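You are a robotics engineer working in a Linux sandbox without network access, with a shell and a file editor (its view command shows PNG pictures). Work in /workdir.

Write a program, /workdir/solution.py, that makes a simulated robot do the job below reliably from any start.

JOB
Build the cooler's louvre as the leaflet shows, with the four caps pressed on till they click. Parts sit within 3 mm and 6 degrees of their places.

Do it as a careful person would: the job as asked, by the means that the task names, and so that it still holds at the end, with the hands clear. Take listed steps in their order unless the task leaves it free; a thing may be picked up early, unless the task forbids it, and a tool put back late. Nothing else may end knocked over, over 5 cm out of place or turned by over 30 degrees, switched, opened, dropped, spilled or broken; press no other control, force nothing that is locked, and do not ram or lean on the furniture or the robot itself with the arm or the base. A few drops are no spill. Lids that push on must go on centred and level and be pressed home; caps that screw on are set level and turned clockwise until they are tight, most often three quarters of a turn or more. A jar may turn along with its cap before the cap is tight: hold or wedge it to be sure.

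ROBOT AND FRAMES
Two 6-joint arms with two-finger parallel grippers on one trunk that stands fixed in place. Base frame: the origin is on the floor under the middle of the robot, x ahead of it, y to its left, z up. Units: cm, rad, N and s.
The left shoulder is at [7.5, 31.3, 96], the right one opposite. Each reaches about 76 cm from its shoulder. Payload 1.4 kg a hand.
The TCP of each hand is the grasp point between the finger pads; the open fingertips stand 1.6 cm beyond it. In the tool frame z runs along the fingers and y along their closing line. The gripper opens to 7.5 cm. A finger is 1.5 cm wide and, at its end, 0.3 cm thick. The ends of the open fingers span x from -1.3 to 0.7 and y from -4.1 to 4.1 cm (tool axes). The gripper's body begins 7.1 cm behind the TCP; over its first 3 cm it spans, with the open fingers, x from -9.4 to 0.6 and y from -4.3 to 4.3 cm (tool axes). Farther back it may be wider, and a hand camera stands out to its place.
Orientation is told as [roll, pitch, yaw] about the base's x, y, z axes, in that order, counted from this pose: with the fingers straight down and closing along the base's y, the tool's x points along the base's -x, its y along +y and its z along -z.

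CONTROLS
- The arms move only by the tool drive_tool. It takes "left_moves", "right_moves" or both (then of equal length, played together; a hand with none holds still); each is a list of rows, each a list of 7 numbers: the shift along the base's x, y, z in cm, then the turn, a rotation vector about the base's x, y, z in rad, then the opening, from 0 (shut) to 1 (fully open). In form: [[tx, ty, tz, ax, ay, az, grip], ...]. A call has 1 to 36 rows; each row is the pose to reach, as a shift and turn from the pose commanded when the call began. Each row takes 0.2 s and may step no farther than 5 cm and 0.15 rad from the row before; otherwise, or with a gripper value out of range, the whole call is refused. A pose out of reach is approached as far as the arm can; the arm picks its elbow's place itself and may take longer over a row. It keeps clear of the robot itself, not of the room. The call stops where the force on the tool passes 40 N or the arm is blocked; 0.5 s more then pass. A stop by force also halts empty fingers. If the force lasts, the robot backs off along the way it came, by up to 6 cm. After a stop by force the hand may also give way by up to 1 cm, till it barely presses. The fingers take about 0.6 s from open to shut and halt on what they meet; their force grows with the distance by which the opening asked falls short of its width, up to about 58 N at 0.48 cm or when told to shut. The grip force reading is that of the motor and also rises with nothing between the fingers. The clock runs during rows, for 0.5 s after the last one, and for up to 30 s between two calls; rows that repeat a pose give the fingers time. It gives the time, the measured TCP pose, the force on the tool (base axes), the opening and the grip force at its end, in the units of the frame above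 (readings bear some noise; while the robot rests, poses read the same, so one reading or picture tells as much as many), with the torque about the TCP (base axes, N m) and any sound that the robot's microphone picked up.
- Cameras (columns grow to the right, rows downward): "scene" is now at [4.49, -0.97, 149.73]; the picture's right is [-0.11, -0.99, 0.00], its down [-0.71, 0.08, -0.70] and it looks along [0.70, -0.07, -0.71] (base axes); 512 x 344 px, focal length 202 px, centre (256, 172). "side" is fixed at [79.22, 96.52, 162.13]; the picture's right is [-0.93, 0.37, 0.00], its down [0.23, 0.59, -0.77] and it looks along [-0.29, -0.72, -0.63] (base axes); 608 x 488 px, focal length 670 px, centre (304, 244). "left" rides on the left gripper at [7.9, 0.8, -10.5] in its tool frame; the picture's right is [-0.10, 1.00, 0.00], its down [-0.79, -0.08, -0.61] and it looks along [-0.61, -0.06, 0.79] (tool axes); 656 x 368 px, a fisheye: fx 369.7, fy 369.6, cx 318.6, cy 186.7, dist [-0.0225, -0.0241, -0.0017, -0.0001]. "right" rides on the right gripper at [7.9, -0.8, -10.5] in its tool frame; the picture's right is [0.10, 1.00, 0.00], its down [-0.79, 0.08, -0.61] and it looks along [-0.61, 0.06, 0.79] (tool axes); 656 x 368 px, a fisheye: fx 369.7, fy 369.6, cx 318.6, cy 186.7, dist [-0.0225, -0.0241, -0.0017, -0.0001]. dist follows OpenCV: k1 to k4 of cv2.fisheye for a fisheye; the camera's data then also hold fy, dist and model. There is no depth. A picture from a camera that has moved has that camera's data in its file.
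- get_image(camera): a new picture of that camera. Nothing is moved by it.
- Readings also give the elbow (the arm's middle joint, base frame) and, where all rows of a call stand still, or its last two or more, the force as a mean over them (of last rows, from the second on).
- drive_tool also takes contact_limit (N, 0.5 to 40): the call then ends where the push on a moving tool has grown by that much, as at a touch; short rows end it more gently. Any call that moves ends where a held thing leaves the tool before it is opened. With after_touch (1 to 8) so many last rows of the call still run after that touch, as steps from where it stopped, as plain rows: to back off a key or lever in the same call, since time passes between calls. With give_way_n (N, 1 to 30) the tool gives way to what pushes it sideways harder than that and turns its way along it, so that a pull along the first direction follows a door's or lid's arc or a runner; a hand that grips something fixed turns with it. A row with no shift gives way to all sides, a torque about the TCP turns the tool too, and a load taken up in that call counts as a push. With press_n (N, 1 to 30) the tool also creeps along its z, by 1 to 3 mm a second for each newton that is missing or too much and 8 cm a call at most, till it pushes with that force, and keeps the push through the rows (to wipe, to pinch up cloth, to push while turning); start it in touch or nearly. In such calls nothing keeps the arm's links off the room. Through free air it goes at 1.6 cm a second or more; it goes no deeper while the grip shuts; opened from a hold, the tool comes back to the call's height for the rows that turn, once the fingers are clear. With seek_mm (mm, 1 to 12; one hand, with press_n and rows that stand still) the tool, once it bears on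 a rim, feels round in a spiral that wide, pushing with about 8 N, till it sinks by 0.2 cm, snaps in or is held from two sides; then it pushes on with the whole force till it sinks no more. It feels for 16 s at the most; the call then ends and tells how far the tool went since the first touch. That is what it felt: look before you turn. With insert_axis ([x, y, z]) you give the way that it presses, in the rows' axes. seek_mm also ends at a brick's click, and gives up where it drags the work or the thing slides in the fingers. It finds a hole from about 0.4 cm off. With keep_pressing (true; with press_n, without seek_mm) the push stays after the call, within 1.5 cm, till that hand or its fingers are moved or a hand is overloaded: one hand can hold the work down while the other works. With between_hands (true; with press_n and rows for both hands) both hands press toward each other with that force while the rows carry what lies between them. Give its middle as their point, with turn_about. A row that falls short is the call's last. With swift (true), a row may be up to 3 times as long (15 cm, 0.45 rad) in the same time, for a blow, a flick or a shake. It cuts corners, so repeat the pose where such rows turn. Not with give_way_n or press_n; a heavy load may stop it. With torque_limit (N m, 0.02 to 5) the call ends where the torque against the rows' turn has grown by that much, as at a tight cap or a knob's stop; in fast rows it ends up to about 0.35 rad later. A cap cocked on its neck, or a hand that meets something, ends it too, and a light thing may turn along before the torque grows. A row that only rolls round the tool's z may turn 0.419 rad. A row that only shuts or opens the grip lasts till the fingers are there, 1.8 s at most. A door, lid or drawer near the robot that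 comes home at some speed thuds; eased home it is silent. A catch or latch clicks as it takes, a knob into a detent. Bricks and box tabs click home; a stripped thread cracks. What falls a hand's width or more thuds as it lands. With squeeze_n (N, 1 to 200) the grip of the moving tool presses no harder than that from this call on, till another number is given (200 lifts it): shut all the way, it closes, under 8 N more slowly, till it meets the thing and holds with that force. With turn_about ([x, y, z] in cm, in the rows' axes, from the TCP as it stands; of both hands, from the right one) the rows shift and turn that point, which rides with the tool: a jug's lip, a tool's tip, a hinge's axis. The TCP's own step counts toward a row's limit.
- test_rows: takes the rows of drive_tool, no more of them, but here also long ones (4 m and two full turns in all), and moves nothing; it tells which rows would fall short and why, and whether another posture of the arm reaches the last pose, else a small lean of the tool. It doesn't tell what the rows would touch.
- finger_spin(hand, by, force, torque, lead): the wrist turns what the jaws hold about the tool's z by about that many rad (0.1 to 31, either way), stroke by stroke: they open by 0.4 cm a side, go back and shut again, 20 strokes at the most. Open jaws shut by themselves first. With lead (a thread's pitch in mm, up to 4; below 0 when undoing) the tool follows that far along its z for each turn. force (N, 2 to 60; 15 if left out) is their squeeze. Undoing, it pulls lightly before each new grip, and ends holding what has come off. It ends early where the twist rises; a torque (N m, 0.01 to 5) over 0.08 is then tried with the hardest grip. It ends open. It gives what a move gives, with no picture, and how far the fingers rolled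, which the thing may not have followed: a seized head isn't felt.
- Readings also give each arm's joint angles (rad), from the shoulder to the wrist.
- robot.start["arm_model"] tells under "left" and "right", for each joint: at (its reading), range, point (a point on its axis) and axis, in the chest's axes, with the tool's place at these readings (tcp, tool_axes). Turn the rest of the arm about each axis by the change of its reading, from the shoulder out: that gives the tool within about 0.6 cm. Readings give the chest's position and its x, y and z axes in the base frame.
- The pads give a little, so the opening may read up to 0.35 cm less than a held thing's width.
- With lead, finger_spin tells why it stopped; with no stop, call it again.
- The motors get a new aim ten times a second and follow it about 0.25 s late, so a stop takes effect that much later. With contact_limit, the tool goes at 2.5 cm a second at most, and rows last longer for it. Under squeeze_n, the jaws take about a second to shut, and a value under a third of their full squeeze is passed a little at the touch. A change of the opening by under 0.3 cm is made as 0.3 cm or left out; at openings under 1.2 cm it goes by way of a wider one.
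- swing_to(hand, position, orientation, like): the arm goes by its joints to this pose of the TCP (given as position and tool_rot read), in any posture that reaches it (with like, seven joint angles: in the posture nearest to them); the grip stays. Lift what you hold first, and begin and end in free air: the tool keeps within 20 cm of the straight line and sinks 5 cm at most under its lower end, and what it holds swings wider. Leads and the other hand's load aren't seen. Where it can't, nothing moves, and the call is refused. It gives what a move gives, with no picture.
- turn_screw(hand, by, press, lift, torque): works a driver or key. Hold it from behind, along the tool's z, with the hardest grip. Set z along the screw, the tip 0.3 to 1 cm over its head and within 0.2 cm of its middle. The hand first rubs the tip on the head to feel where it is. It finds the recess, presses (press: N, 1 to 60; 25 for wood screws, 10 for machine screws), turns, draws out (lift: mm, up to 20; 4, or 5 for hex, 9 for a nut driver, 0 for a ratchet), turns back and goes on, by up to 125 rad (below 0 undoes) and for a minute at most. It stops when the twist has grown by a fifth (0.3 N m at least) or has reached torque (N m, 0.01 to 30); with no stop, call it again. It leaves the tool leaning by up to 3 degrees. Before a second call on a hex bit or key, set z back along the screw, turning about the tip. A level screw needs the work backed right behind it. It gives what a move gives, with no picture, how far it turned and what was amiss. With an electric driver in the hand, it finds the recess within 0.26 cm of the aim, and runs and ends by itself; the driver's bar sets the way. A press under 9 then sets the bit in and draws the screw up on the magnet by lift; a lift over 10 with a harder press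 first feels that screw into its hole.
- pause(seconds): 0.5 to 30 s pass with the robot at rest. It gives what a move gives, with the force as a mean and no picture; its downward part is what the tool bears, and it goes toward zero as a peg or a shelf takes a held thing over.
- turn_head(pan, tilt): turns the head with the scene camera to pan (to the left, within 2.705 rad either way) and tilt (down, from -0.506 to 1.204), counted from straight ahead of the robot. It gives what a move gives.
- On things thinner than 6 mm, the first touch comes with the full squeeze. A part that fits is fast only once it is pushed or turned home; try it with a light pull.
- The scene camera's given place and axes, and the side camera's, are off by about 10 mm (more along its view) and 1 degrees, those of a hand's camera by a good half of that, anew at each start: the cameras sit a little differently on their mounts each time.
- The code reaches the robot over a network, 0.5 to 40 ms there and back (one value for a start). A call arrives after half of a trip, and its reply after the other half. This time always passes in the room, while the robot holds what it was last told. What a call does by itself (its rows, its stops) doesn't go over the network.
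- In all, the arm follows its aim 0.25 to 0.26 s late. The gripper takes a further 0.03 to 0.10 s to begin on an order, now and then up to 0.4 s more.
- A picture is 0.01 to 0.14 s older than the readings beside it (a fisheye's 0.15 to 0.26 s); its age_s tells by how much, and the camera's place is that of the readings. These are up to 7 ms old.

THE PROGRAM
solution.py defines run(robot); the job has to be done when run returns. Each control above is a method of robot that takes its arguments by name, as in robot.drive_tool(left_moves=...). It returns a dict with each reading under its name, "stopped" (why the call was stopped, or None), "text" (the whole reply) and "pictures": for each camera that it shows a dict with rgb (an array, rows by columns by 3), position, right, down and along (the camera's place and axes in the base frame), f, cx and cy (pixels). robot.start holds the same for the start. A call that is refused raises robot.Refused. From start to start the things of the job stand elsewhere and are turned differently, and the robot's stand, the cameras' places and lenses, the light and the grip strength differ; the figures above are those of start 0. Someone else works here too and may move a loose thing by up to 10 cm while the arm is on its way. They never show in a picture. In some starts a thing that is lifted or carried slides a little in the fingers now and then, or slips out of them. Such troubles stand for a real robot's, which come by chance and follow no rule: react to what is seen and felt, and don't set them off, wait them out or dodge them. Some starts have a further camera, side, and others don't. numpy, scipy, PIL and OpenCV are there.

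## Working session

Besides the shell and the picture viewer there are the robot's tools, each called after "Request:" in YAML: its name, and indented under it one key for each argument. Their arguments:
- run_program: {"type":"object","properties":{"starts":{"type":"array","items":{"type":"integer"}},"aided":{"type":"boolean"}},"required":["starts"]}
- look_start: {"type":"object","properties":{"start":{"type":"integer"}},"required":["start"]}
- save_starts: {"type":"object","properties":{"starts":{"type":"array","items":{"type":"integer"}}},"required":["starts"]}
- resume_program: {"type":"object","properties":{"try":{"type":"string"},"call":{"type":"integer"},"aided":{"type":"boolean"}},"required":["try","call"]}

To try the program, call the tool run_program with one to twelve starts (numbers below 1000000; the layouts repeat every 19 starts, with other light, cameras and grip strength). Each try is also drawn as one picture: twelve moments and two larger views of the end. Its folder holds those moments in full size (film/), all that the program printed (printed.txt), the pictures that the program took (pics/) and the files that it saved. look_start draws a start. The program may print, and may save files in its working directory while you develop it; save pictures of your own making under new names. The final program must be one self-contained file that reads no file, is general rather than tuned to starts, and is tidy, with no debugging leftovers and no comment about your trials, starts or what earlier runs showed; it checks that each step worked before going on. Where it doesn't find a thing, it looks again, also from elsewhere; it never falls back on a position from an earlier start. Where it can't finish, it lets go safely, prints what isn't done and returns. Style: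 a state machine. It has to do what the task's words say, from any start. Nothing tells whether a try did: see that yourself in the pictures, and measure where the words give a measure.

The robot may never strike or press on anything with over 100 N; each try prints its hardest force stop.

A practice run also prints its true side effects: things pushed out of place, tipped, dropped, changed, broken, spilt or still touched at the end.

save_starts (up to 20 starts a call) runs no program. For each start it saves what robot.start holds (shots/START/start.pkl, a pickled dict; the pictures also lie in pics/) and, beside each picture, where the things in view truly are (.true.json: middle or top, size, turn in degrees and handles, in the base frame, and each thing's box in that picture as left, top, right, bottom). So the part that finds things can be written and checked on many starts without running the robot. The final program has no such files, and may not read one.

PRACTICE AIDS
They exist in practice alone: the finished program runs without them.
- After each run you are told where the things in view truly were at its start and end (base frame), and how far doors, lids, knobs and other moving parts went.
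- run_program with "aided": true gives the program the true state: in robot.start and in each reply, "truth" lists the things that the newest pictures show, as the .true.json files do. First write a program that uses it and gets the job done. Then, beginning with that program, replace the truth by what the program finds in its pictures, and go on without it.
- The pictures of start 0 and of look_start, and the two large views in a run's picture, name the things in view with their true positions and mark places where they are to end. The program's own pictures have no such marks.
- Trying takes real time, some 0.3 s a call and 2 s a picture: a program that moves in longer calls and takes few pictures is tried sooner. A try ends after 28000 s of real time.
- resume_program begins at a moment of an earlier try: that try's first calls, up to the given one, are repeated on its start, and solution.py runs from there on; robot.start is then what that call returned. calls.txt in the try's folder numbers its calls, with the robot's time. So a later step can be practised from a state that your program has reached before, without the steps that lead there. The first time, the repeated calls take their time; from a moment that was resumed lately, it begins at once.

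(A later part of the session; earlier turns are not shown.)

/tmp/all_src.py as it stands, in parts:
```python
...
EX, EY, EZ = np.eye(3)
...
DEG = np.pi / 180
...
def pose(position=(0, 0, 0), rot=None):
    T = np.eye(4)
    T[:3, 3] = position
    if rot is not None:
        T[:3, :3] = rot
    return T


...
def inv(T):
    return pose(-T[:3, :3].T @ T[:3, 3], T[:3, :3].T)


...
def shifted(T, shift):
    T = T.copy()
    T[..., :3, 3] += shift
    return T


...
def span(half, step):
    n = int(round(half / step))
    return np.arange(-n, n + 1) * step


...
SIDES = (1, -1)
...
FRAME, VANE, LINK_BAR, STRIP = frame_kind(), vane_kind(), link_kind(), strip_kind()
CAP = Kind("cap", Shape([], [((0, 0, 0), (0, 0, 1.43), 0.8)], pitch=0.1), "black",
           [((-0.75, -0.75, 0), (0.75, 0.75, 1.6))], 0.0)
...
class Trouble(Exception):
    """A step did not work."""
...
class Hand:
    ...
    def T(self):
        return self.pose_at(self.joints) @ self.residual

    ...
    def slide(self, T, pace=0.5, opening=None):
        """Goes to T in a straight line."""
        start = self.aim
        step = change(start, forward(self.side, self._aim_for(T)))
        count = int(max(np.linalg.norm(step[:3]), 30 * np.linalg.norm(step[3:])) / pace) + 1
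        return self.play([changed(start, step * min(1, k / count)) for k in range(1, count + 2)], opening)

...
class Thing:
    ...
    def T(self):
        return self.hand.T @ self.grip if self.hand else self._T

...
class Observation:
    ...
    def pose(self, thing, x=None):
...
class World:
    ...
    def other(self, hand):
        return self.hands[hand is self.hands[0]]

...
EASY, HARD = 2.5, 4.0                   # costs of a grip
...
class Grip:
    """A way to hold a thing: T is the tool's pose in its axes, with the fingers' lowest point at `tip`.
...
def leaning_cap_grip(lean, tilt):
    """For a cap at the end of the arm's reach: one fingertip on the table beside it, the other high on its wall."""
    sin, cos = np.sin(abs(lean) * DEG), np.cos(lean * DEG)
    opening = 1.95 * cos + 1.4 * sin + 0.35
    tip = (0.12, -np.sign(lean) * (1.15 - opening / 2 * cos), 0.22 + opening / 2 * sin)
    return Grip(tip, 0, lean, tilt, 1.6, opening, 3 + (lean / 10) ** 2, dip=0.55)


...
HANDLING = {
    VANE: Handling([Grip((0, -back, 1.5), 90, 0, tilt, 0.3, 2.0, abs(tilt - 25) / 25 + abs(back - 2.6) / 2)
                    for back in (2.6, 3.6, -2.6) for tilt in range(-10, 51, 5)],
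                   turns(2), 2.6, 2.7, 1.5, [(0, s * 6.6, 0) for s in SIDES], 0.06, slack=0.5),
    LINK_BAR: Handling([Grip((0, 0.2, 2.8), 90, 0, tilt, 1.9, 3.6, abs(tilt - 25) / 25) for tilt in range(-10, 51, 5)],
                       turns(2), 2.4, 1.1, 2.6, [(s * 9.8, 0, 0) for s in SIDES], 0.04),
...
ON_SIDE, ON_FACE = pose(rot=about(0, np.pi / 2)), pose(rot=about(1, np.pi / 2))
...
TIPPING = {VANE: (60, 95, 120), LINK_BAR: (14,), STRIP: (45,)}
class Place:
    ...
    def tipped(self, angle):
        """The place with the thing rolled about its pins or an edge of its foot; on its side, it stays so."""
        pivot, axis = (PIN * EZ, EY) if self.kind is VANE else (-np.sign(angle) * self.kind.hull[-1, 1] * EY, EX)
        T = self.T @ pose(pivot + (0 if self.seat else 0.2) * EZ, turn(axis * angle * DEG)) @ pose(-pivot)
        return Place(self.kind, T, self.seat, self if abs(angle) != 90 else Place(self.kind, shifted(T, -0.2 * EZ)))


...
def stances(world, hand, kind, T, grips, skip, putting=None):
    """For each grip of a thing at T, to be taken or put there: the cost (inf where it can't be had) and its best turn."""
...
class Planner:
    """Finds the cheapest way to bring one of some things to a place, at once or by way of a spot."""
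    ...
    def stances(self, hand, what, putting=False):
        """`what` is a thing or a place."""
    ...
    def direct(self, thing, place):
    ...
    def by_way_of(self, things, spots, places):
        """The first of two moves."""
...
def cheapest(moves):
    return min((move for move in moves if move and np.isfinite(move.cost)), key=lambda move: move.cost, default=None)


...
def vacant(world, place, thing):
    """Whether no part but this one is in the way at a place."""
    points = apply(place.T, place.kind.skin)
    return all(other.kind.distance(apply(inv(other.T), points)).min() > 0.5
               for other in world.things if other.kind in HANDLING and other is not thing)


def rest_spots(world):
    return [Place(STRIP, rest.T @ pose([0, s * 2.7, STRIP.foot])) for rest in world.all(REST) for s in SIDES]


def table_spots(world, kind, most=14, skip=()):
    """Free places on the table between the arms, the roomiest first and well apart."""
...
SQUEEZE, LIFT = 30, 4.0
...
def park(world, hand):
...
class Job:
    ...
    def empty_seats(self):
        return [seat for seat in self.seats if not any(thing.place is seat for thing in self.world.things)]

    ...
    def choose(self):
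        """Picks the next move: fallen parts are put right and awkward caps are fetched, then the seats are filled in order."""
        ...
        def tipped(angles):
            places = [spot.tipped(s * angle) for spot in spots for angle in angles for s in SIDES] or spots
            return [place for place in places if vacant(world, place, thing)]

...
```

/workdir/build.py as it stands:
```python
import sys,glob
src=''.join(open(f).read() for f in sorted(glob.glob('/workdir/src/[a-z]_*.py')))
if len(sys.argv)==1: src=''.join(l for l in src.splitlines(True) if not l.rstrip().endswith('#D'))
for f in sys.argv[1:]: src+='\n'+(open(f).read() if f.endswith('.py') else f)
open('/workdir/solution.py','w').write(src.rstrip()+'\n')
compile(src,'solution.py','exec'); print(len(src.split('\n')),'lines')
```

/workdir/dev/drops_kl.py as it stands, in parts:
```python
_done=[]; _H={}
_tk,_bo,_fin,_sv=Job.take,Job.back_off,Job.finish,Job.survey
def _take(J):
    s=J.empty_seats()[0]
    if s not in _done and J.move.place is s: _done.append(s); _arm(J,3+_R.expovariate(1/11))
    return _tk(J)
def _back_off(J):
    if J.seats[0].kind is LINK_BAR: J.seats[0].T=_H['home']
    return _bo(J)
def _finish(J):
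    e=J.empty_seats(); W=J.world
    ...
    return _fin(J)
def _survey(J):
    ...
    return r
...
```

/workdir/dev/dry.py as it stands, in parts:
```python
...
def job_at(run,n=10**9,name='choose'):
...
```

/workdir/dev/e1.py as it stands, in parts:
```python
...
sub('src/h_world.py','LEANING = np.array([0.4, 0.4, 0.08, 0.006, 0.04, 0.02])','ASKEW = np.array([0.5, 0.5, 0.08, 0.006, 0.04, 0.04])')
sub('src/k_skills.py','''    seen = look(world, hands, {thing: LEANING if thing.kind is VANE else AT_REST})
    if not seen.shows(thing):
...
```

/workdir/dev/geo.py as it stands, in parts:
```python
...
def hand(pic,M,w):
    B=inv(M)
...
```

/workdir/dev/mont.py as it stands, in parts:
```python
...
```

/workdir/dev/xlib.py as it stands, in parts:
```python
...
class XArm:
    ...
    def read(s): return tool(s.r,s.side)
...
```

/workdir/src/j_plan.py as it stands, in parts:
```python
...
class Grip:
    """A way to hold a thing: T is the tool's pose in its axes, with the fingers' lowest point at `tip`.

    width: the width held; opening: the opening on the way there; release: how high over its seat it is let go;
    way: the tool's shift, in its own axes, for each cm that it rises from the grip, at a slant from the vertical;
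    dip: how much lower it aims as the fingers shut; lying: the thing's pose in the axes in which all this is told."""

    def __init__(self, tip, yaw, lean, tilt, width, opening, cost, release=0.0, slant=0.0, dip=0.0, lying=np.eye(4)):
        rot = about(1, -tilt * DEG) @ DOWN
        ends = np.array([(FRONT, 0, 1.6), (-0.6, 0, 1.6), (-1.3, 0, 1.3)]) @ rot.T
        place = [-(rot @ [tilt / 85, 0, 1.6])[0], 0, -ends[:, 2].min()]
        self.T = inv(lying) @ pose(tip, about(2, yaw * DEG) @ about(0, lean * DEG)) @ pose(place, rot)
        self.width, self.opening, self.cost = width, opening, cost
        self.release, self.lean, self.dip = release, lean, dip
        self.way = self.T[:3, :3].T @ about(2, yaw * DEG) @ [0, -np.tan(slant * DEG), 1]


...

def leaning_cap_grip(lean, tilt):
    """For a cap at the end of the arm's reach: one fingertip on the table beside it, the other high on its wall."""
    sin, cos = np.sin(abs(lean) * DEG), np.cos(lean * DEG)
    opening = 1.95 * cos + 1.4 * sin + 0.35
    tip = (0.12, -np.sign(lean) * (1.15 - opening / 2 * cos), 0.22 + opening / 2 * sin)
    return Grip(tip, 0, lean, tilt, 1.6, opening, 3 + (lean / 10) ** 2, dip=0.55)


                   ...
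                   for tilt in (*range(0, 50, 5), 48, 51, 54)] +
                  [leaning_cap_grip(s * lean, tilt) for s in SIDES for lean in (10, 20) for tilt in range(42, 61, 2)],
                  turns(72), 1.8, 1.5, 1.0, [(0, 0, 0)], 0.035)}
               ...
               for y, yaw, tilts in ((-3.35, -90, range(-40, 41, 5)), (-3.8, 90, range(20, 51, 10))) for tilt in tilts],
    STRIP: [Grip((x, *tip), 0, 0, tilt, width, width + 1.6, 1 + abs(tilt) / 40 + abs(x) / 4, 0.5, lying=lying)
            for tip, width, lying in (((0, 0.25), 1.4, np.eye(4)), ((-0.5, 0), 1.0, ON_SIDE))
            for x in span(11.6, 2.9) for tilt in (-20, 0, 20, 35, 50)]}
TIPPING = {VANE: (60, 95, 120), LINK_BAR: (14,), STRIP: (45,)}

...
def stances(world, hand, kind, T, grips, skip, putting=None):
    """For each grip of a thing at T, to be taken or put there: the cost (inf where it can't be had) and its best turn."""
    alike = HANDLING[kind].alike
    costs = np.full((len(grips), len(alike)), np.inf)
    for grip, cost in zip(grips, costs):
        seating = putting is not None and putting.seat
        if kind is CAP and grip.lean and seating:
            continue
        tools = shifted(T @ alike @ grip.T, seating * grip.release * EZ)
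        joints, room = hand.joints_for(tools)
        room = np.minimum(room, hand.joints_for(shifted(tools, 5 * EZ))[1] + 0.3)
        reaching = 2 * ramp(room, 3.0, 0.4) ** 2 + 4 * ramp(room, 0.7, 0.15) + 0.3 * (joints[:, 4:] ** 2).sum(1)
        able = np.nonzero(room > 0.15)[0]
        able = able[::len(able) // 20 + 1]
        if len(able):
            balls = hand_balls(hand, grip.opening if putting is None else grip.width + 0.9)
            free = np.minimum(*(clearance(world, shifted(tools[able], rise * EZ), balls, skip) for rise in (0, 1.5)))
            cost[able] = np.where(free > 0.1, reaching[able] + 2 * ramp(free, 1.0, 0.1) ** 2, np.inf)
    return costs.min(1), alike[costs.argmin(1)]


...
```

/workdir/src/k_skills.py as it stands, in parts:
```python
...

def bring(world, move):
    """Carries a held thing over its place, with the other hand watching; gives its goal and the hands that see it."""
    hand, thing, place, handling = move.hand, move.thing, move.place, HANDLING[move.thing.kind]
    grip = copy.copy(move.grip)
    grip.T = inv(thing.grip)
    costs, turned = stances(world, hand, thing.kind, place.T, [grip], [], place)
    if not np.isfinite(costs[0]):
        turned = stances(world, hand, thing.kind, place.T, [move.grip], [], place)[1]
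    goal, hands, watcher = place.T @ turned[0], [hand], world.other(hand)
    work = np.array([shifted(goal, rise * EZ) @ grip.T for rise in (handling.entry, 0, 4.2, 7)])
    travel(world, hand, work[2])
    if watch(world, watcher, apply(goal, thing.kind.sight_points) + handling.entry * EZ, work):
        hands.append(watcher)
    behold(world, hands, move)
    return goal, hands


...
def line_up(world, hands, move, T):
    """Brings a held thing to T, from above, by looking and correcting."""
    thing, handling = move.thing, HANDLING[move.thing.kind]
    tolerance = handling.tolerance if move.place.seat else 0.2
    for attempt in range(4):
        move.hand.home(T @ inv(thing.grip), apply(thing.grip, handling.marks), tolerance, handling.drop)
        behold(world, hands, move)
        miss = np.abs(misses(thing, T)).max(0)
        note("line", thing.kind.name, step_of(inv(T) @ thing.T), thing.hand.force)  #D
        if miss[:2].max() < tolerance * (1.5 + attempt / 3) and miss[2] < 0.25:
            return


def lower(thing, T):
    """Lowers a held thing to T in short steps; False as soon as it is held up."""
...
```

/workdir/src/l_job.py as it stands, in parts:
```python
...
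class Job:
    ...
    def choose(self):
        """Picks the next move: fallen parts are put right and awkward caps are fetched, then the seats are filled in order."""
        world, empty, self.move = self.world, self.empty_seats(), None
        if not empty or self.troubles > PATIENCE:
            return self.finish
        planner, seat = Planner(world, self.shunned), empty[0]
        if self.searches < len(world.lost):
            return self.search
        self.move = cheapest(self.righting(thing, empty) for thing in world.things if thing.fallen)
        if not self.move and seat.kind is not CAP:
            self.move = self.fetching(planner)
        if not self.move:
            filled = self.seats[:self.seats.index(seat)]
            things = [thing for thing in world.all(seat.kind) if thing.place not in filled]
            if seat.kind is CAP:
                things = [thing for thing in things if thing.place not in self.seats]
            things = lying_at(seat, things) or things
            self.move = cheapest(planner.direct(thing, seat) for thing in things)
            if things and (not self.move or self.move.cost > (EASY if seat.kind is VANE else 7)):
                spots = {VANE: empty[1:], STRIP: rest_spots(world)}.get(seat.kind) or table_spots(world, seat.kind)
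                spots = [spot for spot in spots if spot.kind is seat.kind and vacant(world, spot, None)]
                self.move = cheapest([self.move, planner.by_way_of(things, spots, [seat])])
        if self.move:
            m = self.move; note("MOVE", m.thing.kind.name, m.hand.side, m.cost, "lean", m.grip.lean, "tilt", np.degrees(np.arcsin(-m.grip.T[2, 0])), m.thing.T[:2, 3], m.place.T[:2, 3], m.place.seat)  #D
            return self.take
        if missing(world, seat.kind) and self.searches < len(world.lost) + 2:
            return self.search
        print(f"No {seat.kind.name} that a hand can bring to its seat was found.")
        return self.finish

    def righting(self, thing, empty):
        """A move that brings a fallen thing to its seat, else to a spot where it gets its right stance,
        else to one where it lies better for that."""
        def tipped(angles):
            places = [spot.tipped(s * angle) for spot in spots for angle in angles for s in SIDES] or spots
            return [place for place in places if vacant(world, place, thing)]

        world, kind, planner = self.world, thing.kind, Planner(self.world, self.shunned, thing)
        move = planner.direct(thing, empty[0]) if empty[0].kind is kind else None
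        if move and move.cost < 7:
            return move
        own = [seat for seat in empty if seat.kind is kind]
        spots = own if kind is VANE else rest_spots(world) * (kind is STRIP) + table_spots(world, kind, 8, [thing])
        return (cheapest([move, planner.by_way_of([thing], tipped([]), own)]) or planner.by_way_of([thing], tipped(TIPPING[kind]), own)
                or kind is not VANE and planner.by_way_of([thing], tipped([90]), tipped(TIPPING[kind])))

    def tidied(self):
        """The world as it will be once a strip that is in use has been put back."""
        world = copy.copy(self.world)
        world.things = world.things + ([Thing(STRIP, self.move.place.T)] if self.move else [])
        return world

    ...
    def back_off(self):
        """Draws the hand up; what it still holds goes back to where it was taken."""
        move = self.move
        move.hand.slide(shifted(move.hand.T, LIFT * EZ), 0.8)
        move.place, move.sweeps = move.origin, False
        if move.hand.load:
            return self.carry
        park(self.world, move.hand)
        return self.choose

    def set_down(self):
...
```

```bash
cd /workdir/dev && cat sub.py && cat > /tmp/e.py <<'EOF'
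from sub import *
sub('j_plan','''def leaning_cap_grip(lean, tilt):
    """For a cap at the end of the arm's reach: one fingertip on the table beside it, the other high on its wall."""
    sin, cos = np.sin(abs(lean) * DEG), np.cos(lean * DEG)
    opening = 1.95 * cos + 1.4 * sin + 0.35
    tip = (0.12, -np.sign(lean) * (1.15 - opening / 2 * cos), 0.22 + opening / 2 * sin)
    return Grip(tip, 0, lean, tilt, 1.6, opening, 3 + (lean / 10) ** 2, dip=0.55)
''','''def leaning_grip(x, y, lean, tilt, width, lying=np.eye(4)):
    """For a thing at the end of the arm's reach: one fingertip on the table beside it, the other high on its wall."""
    sin, cos = np.sin(abs(lean) * DEG), np.cos(lean * DEG)
    opening = (width + 0.35) * cos + 1.4 * sin + 0.35
    tip = (x, y - np.sign(lean) * (width / 2 + 0.35 - opening / 2 * cos), 0.22 + opening / 2 * sin)
    return Grip(tip, 0, lean, tilt, width, opening, 3 + (lean / 10) ** 2 + abs(x) / 4, None, dip=0.55, lying=lying)
''')
sub('j_plan','[leaning_cap_grip(s * lean, tilt) for s','[leaning_grip(0.12, 0, s * lean, tilt, 1.6) for s')
sub('j_plan','''    STRIP: [Grip((x, *tip), 0, 0, tilt, width, width + 1.6, 1 + abs(tilt) / 40 + abs(x) / 4, 0.5, lying=lying)
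            for tip, width, lying in (((0, 0.25), 1.4, np.eye(4)), ((-0.5, 0), 1.0, ON_SIDE))
            for x in span(11.6, 2.9) for tilt in (-20, 0, 20, 35, 50)]}
''','''    STRIP: [leaning_grip(x, 0, lean, tilt, width, lying) if lean else
            Grip((x, 0, height), 0, 0, tilt, width, width + 1.6, 1 + abs(tilt) / 40 + abs(x) / 4, 0.5, lying=lying)
            for height, width, lying in ((0.25, 1.4, np.eye(4)), (0.7, 1.0, pose((0, 0.5, 0.7)) @ ON_SIDE))
            for x in span(11.6, 2.9) for tilt in (-20, 0, 20, 35, 50) for lean in span(24, 12)]}
''')
sub('j_plan','if kind is CAP and grip.lean and seating:','if seating and grip.release is None:')
sub('j_plan','tools = shifted(T @ alike @ grip.T, seating * grip.release * EZ)','tools = shifted(T @ alike @ grip.T, (grip.release if seating else 0) * EZ)')
sub('j_plan','''    width: the width held; opening: the opening on the way there; release: how high over its seat it is let go;
    way: the tool's shift, in its own axes, for each cm that it rises from the grip, at a slant from the vertical;
    dip: how much lower it aims as the fingers shut; lying: the thing's pose in the axes in which all this is told."""''',
'''    width: the width held; opening: the opening on the way there;
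    release: how high over its seat it is let go, or None if it can't be seated with this grip;
    way: the tool's shift, in its own axes, for each cm that it rises from the grip, at a slant from the vertical;
    dip: how much lower it aims as the fingers shut; lying: the thing's pose in the axes in which all this is told."""''')
sub('k_skills','''        if miss[:2].max() < tolerance * (1.5 + attempt / 3) and miss[2] < 0.25:
            return
''','''        if miss[:2].max() < tolerance * (1.5 + attempt / 3) and miss[2] < 0.25:
            return
    if miss[:2].max() > 0.4 + 4 * tolerance:
        raise Trouble(f"the {thing.kind.name} can't be lined up with its place")
''')
sub('k_skills','''    hand, thing, place, handling = move.hand, move.thing, move.place, HANDLING[move.thing.kind]
    grip = copy.copy(move.grip)
    grip.T = inv(thing.grip)
    costs, turned = stances(world, hand, thing.kind, place.T, [grip], [], place)
    if not np.isfinite(costs[0]):
        turned = stances(world, hand, thing.kind, place.T, [move.grip], [], place)[1]
    goal, hands, watcher = place.T @ turned[0], [hand], world.other(hand)
    work = np.array([shifted(goal, rise * EZ) @ grip.T for rise in (handling.entry, 0, 4.2, 7)])
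''','''    hand, thing, handling = move.hand, move.thing, HANDLING[move.thing.kind]
    goal, hands, watcher = putting(world, move, move.place)[1], [hand], world.other(hand)
    work = np.array([shifted(goal, rise * EZ) @ inv(thing.grip) for rise in (handling.entry, 0, 4.2, 7)])
''')
sub('k_skills','''def bring(world, move):''','''def putting(world, move, place):
    """The cost of putting a held thing at a place, as it sits in the fingers, and the pose that it is to have there."""
    grip = copy.copy(move.grip)
    grip.T = inv(move.thing.grip)
    costs, turned = stances(world, move.hand, place.kind, place.T, [grip, move.grip], [], place)
    return costs[0], place.T @ turned[0 if np.isfinite(costs[0]) else 1]


def bring(world, move):''')
sub('l_job','''        """Draws the hand up; what it still holds goes back to where it was taken."""
        move = self.move
        move.hand.slide(shifted(move.hand.T, LIFT * EZ), 0.8)
        move.place, move.sweeps = move.origin, False
        if move.hand.load:
            return self.carry
        park(self.world, move.hand)
        return self.choose
''','''        """Draws the hand up; what it still holds goes back to where it was taken, or else to a free spot."""
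        world, move = self.world, self.move
        move.hand.slide(shifted(move.hand.T, LIFT * EZ), 0.8)
        if not move.hand.load:
            park(world, move.hand)
            return self.choose
        if move.thing.fallen or putting(world, move, move.origin)[0] > HARD:
            spots = self.spots(move.thing, (0, *TIPPING[move.thing.kind]))
            move.origin = min([move.origin] + spots, key=lambda spot: putting(world, move, spot)[0] + (spot is move.origin))
        move.place, move.sweeps = move.origin, False
        return self.carry
''')
EOF
python3 - < /tmp/e.py; grep -n "lean" ../src/[k-l]*.py | head; cat t60.py
```

```text
def sub(f,a,b,n=1):
    f='/workdir/'+f; s=open(f).read(); assert s.count(a)>=1,(f,a); open(f,'w').write(s.replace(a,b) if n==0 else s.replace(a,b,n))
def cut(f,a,b,new):
    """replaces from a up to (not including) b"""
    f='/workdir/'+f; s=open(f).read(); i=s.index(a); j=s.index(b,i+1) if b else len(s); open(f,'w').write(s[:i]+new+s[j:])
../src/k_skills.py:60:    if thing.kind is VANE and not thing.fallen:         # seen edge on, its lean can't be told
../src/l_job.py:166:            m = self.move; note("MOVE", m.thing.kind.name, m.hand.side, m.cost, "lean", m.grip.lean, "tilt", np.degrees(np.arcsin(-m.grip.T[2, 0])), m.thing.T[:2, 3], m.place.T[:2, 3], m.place.seat)  #D
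"""plans for fallen things in the drop runs:  run:tour:kind"""
from t57 import *
def tell(m): return m and f"{m.hand.side} cost {m.cost:.1f} at {m.grip.T[:3,3].round(1)} fingers {((m.thing.T@m.taken@m.grip.T)[:3,2]).round(2)} to {m.place.T[:3,3].round(0)} up {m.place.T[2,2]:.2f} seat {m.place.seat}"
for a in sys.argv[1:]:
    run,k,names=a.split(':'); J,V,G,tr=tour_at('032_start'+run,int(k)); W=J.world
    core.eyes_on=lambda *a: []; t0=time.time()
    if names!='all':
        for kind in WANTED:
            if kind.name[0] in names: W.things+=find_fallen(W,V,kind,missing(W,kind))
    else: take_stock(W,V)
    print(a,[missing(W,k) for k in WANTED],'%.0fs'%(time.time()-t0))
    for t in W.things:
        if not hasattr(t,'fallen'): t.fallen=False
    J.seats=seats(W)
    for t in [t for t in W.things if t.fallen]:
        empty=[s for s in J.seats if s.kind is t.kind]; print('  ',against(G,tr,t.kind,t.T))
        for k in range(3):
            t0=time.time(); m=J.righting(t,empty); print('      ',tell(m),'%.0fs'%(time.time()-t0),flush=True)
            if not m: break
            t.T=m.place.settled.T
            if abs(t.T[2,2])>.9: breakTraceback (most recent call last):
  File "<stdin>", line 2, in <module>
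  File "/workdir/dev/sub.py", line 2, in sub
    f='/workdir/'+f; s=open(f).read(); assert s.count(a)>=1,(f,a); open(f,'w').write(s.replace(a,b) if n==0 else s.replace(a,b,n))
                       ~~~~^^^
FileNotFoundError: [Errno 2] No such file or directory: '/workdir/j_plan'
```

```bash
cd /workdir/dev && cat > sub.py <<'EOF'
def _p(f): return '/workdir/'+f if '/' in f else f'/workdir/src/{f}.py'
def sub(f,a,b,n=1):
    f=_p(f); s=open(f).read(); assert s.count(a)>=1,(f,a); open(f,'w').write(s.replace(a,b) if n==0 else s.replace(a,b,n))
def cut(f,a,b,new):
    """replaces from a up to (not including) b"""
    f=_p(f); s=open(f).read(); i=s.index(a); j=s.index(b,i+1) if b else len(s); open(f,'w').write(s[:i]+new+s[j:])
EOF
cat >> /tmp/e.py <<'EOF'
sub('l_job','spots = self.spots(move.thing, (0, *TIPPING[move.thing.kind]))','spots = self.spots(move.thing) + self.spots(move.thing, TIPPING[move.thing.kind])')
sub('j_plan','TIPPING = {VANE: (60, 95, 120), LINK_BAR: (14,), STRIP: (45,)}','TIPPING = {VANE: (60, 95, 120), LINK_BAR: (14,), STRIP: (45,), CAP: ()}')
cut('l_job','    def righting(self','    def tidied','''    def spots(self, thing, angles=()):
        """Free places to leave a thing for a while, upright or rolled either way by these angles."""
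        world, kind = self.world, thing.kind
        if kind is VANE:
            spots = [seat for seat in self.empty_seats() if seat.kind is VANE]
        else:
            spots = rest_spots(world) * (kind is STRIP) + table_spots(world, kind, 14 if kind is CAP else 8, [thing])
        spots = [spot.tipped(s * angle) for spot in spots for angle in angles for s in SIDES] or spots
        return [spot for spot in spots if vacant(world, spot, thing)]

    def righting(self, thing):
        """A move that brings a fallen thing to its seat, else to a spot where it gets its right stance,
        else to one where it lies better for that."""
        planner, empty, tipping = Planner(self.world, self.shunned, thing), self.empty_seats(), TIPPING[thing.kind]
        own = [seat for seat in empty if seat.kind is thing.kind]
        move = planner.direct(thing, empty[0]) if empty[0] in own else None
        if not move or move.cost > 5:
            move = cheapest([move, planner.by_way_of([thing], self.spots(thing), own)])
        move = move or planner.by_way_of([thing], self.spots(thing, tipping), own)
        if not move and thing.kind in (STRIP, LINK_BAR):
            move = planner.by_way_of([thing], self.spots(thing, [90]), self.spots(thing, tipping))
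        return move

''')
sub('l_job','self.righting(thing, empty) for thing in world.things if thing.fallen','self.righting(thing) for thing in world.things if thing.fallen')
sub('l_job','''                spots = {VANE: empty[1:], STRIP: rest_spots(world)}.get(seat.kind) or table_spots(world, seat.kind)
                spots = [spot for spot in spots if spot.kind is seat.kind and vacant(world, spot, None)]
                self.move = cheapest([self.move, planner.by_way_of(things, spots, [seat])])
''','''                spots = [spot for spot in self.spots(seat) if spot is not seat]
                self.move = cheapest([self.move, planner.by_way_of(things, spots, [seat])])
            self.move = self.move or cheapest(self.righting(thing) for thing in things)
''')
EOF
python3 - < /tmp/e.py; cd ..; python3 build.py dev/rec.py; sed -n 1,40p dev/t57.py; cat dev/core.py dev/replay.py
```

```text
2576 lines
"""fallen things in the drop runs:  run:tour:kind"""
from dry import *
import core
core.note=lambda *a: print(*[f'{x:.2f}' if isinstance(x,(float,np.floating)) else x for x in a]) if os.environ.get('V') else 0
def tour_at(run,k,count=8):
    jobs=pickle.load(open(f'/workdir/runs/{run}/jobs.pkl','rb'))[1]; n=sorted(a for a,b in jobs if b=='choose')[k]
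    J=job_at(run,n); W=J.world; H=dict(zip(('left','right'),W.hands)); L=calls('/workdir/runs/'+run); V=[]; tr={}
    for name,kw,r in L[n+1:n+50]:
        if name=='drive_tool':
            for side,h in H.items():
                if side+'_moves' in kw: h.take(r)
        if name=='get_image' and kw['camera']!='scene':
            V.append(View(H[kw['camera']],r['pictures'][kw['camera']]))
            for t in r['truth']: tr[t['name'],tuple(round(x) for x in t['centre'])]=t
    V=V[:count]; f=f'/tmp/anch_{run}_{k}_{count}.pkl'
    if os.path.exists(f):
        for v,T in zip(V,pickle.load(open(f,'rb'))): v.tool=T
    else: anchor(W,V); pickle.dump([v.tool for v in V],open(f,'wb'))
    t=[t for t in tr.values() if t['name']=='louvre frame'][0]; G=level([*t['centre'][:2],t['foot_top_z'][0]],t['yaw']*DEG)
    if G[:3,0]@W.frame.T[:3,0]<0: G=G@HALF_TURN
    return J,V,G@inv(W.frame.T),list(tr.values())
def against(G,tr,kind,T):
    c=apply(G@T,kind.hull.mean(0)); t=min((t for t in tr if t['name'].endswith(kind.name)),key=lambda t:np.linalg.norm(t['centre']-c))
    return f"{kind.name[0]} off {np.round(c-t['centre'],1)} tilt {np.degrees(np.arccos(T[2,2])):.0f}/{t['tilt']}"
if __name__=='__main__':
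  for a in sys.argv[1:]:
    run,k,names=a.split(':'); J,V,G,tr=tour_at('032_start'+run,int(k)); W=J.world
    for kind in WANTED:
        if kind is VANE and 'v' in names: W.things+=find_loose(W,V,VANE,missing(W,VANE))
        if kind.name[0] in names and missing(W,kind):
            t0=time.time(); gs=fallen_guesses(W,V,kind); print(a,kind.name,missing(W,kind),'%.0fs'%(time.time()-t0))
            for g in gs:
                t=Thing(kind,g); t0=time.time(); sg=TUMBLED+np.r_[0.3*kind.axis,0.15*kind.axis]
                seen=Observation(W,best_views(W,V,kind,g,3),{t:sg},anchored=False,wide=0.4)
                if seen.seen(t)[0]>0.55 or np.abs(eval(against(G,tr,kind,g).split('[')[1].split(']')[0].strip().replace('  ',' ').replace('  ',' ').replace(' ',','))).max()<2: print('  ',against(G,tr,kind,g),'->',against(G,tr,kind,seen.pose(t)),'q%.2f/%d'%seen.seen(t),'c%.2f'%seen.colour(t),'%.0fs'%(time.time()-t0),flush=True)
import glob,sys
_src=''.join(open(f).read() for f in sorted(glob.glob('/workdir/src/[a-z]_*.py')))
open('/tmp/all_src.py','w').write(_src)
exec(compile(_src,'/tmp/all_src.py','exec'))
from data import *
from mont import tile
np.set_printoptions(precision=3,suppress=True,linewidth=200)
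def campose(p): 
    R=np.array([p['right'],p['down'],p['along']]).T
    u,s,vt=np.linalg.svd(R)
    return pose(p['position'],u@vt)
def toolpose(r,side): return pose(r[side+'_position'],Rotation.from_euler('xyz',r[side+'_tool_rot']).as_matrix()@DOWN)
def draw(pic,sets,s=2,gamma=0.6,box=None):
    im=cv2.resize((255*(pic.rgb[...,::-1]/255)**gamma).astype(np.uint8),None,fx=s,fy=s,interpolation=cv2.INTER_CUBIC)
    cols=[(0,255,0),(0,0,255),(0,255,255),(255,0,255),(255,255,0),(255,128,0)]
    for k,uv in enumerate(sets):
        for u in uv:
            x,y=np.round((u+0.5)*s-0.5).astype(int)
            if 0<=x<im.shape[1] and 0<=y<im.shape[0]: im[y:y+(s>2)+1,x:x+(s>2)+1]=cols[k%6]
    im=im[::-1,::-1].copy()
    if box: im=im[int(box[1]*s):int(box[3]*s),int(box[0]*s):int(box[2]*s)]
    return im
def note(*a): pass
def note_look(s): pass
"""replay.py RUN [solution]: runs a solution against a run's recorded replies"""
import sys,os,shutil
sys.path.insert(0,'/workdir/dev')
from data import calls
run=f'/workdir/runs/{sys.argv[1]}'; L=calls(run)
class R:
    class Refused(Exception): pass
    start=L[0][2]; n=0
    def __getattr__(s,name):
        def f(**kw):
            R.n+=1; e=L[R.n]; assert e[0]==name,(R.n,e[0],name)
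            if 'refused' in e[2]: raise R.Refused(e[2]['refused'])
            return e[2]
        return f
d=f'/tmp/replay_{sys.argv[1]}'; os.makedirs(d,exist_ok=True); os.chdir(d)
f=sys.argv[2] if len(sys.argv)>2 else '/workdir/solution.py'
g={}; exec(compile(open(f).read(),f,'exec'),g); g['run'](R())
if not os.path.exists(run+'/snaps.pkl'): shutil.copy('snaps.pkl',run)
```

```bash
cd /workdir/dev && cat > /tmp/e.py <<'EOF'
from sub import *
sub('l_job','''    def spots(self, thing, angles=()):
        """Free places to leave a thing for a while, upright or rolled either way by these angles."""
        world, kind = self.world, thing.kind
''','''    def spots(self, kind, thing=None, angles=()):
        """Free places to leave a thing for a while, upright or rolled either way by these angles."""
        world = self.world
''')
sub('l_job','self.spots(seat)','self.spots(seat.kind)')
sub('l_job','self.spots(thing','self.spots(kind, thing',0)
sub('l_job','''        planner, empty, tipping = Planner(self.world, self.shunned, thing), self.empty_seats(), TIPPING[thing.kind]
        own = [seat for seat in empty if seat.kind is thing.kind]''','''        planner, empty, kind = Planner(self.world, self.shunned, thing), self.empty_seats(), thing.kind
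        own = [seat for seat in empty if seat.kind is kind]''')
sub('l_job','thing, tipping)','thing, TIPPING[kind])',0)
sub('l_job','if not move and thing.kind in (STRIP','if not move and kind in (STRIP')
sub('l_job','''        world, move = self.world, self.move
        move.hand.slide(''','''        world, move, kind = self.world, self.move, self.move.thing.kind
        move.hand.slide(''')
sub('l_job','self.spots(move.thing) + self.spots(move.thing, TIPPING[move.thing.kind])','self.spots(kind, move.thing) + self.spots(kind, move.thing, TIPPING[kind])')
EOF
python3 - < /tmp/e.py; cat dry.py | head -30; cat > t61.py <<'EOF'
"""the choice at a moment of a run:  run call"""
from dry import *
import core
core.note=lambda *a: print(*[f'{x:.2f}' if isinstance(x,(float,np.floating)) else x for x in a])
J=job_at(sys.argv[1],int(sys.argv[2])); t0=time.time(); J.choose(); m=J.move; print(time.time()-t0, m and (m.grip.T[:3,3],m.grip.opening,m.place.T[:3,2]))
EOF
python3 t61.py 034_start9 743
```

```text
"""the world after a run's survey, by replay (cached in /workdir/keep)"""
from off import *
import os,time
KINDS=(FRAME,VANE,LINK_BAR,STRIP,CAP,STAND,REST,LOUVRE)
class P(pickle.Pickler):
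    def persistent_id(s,o): return o.name if isinstance(o,Kind) else None
class U(pickle.Unpickler):
    def persistent_load(s,n): return {k.name:k for k in KINDS}[n]
class Replay:
    class Refused(Exception): pass
    def __init__(s,run): s.L=calls(f'/workdir/runs/{run}'); s.start=s.L[0][2]; s.n=0
    def call(s,**kw): s.n+=1; return s.L[s.n][2]
    drive_tool=get_image=call
def surveyed(run):
    J=Job(Replay(run)); J.survey(); W=J.world
    for h in W.hands: h.robot=h.reply=None; h.first_view.picture._responses={}; h.first_view.picture._likeness={}
    with open(f"/workdir/keep/L{int(run.split('start')[1])%19}.pkl",'wb') as f: P(f).dump(W)
    return W
def layout(k): return U(open(f'/workdir/keep/L{k}.pkl','rb')).load()
def job(W):
    J=Job.__new__(Job); J.world=W; J.shunned=[]; J.seats=seats(W); J.move=None; J.troubles=J.strokes=J.searches=0; return J
def job_at(run,n=10**9,name='choose'):
    import io,core
    kept,jobs=pickle.load(open(f'/workdir/runs/{run}/jobs.pkl','rb')); K={k.name:k for k in KINDS}
    class V(pickle.Unpickler):
        def persistent_load(s,p):
            if p[0]=='kind': return K[p[1]]
            if p[0]=='grip': return HANDLING[K[p[1]]].grips[p[2]]
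            if p[0]=='class': return getattr(core,p[1])
            if p[0]=='bench': b=Bench.__new__(Bench); b.__dict__.update(kept[p[1]]); return b
MOVE keeper strip right 9.38 lean -12 tilt -0.00 [ 64.565 -24.26 ] [38.  4.] False
45.002760887145996 (array([0.   , 0.232, 2.03 ]), np.float64(2.3528346684290233), array([0., 0., 1.]))
```

```bash
cd /workdir && python3 build.py dev/rec.py dev/drop.py dev/drops_kl.py
```

```text
2618 lines
```

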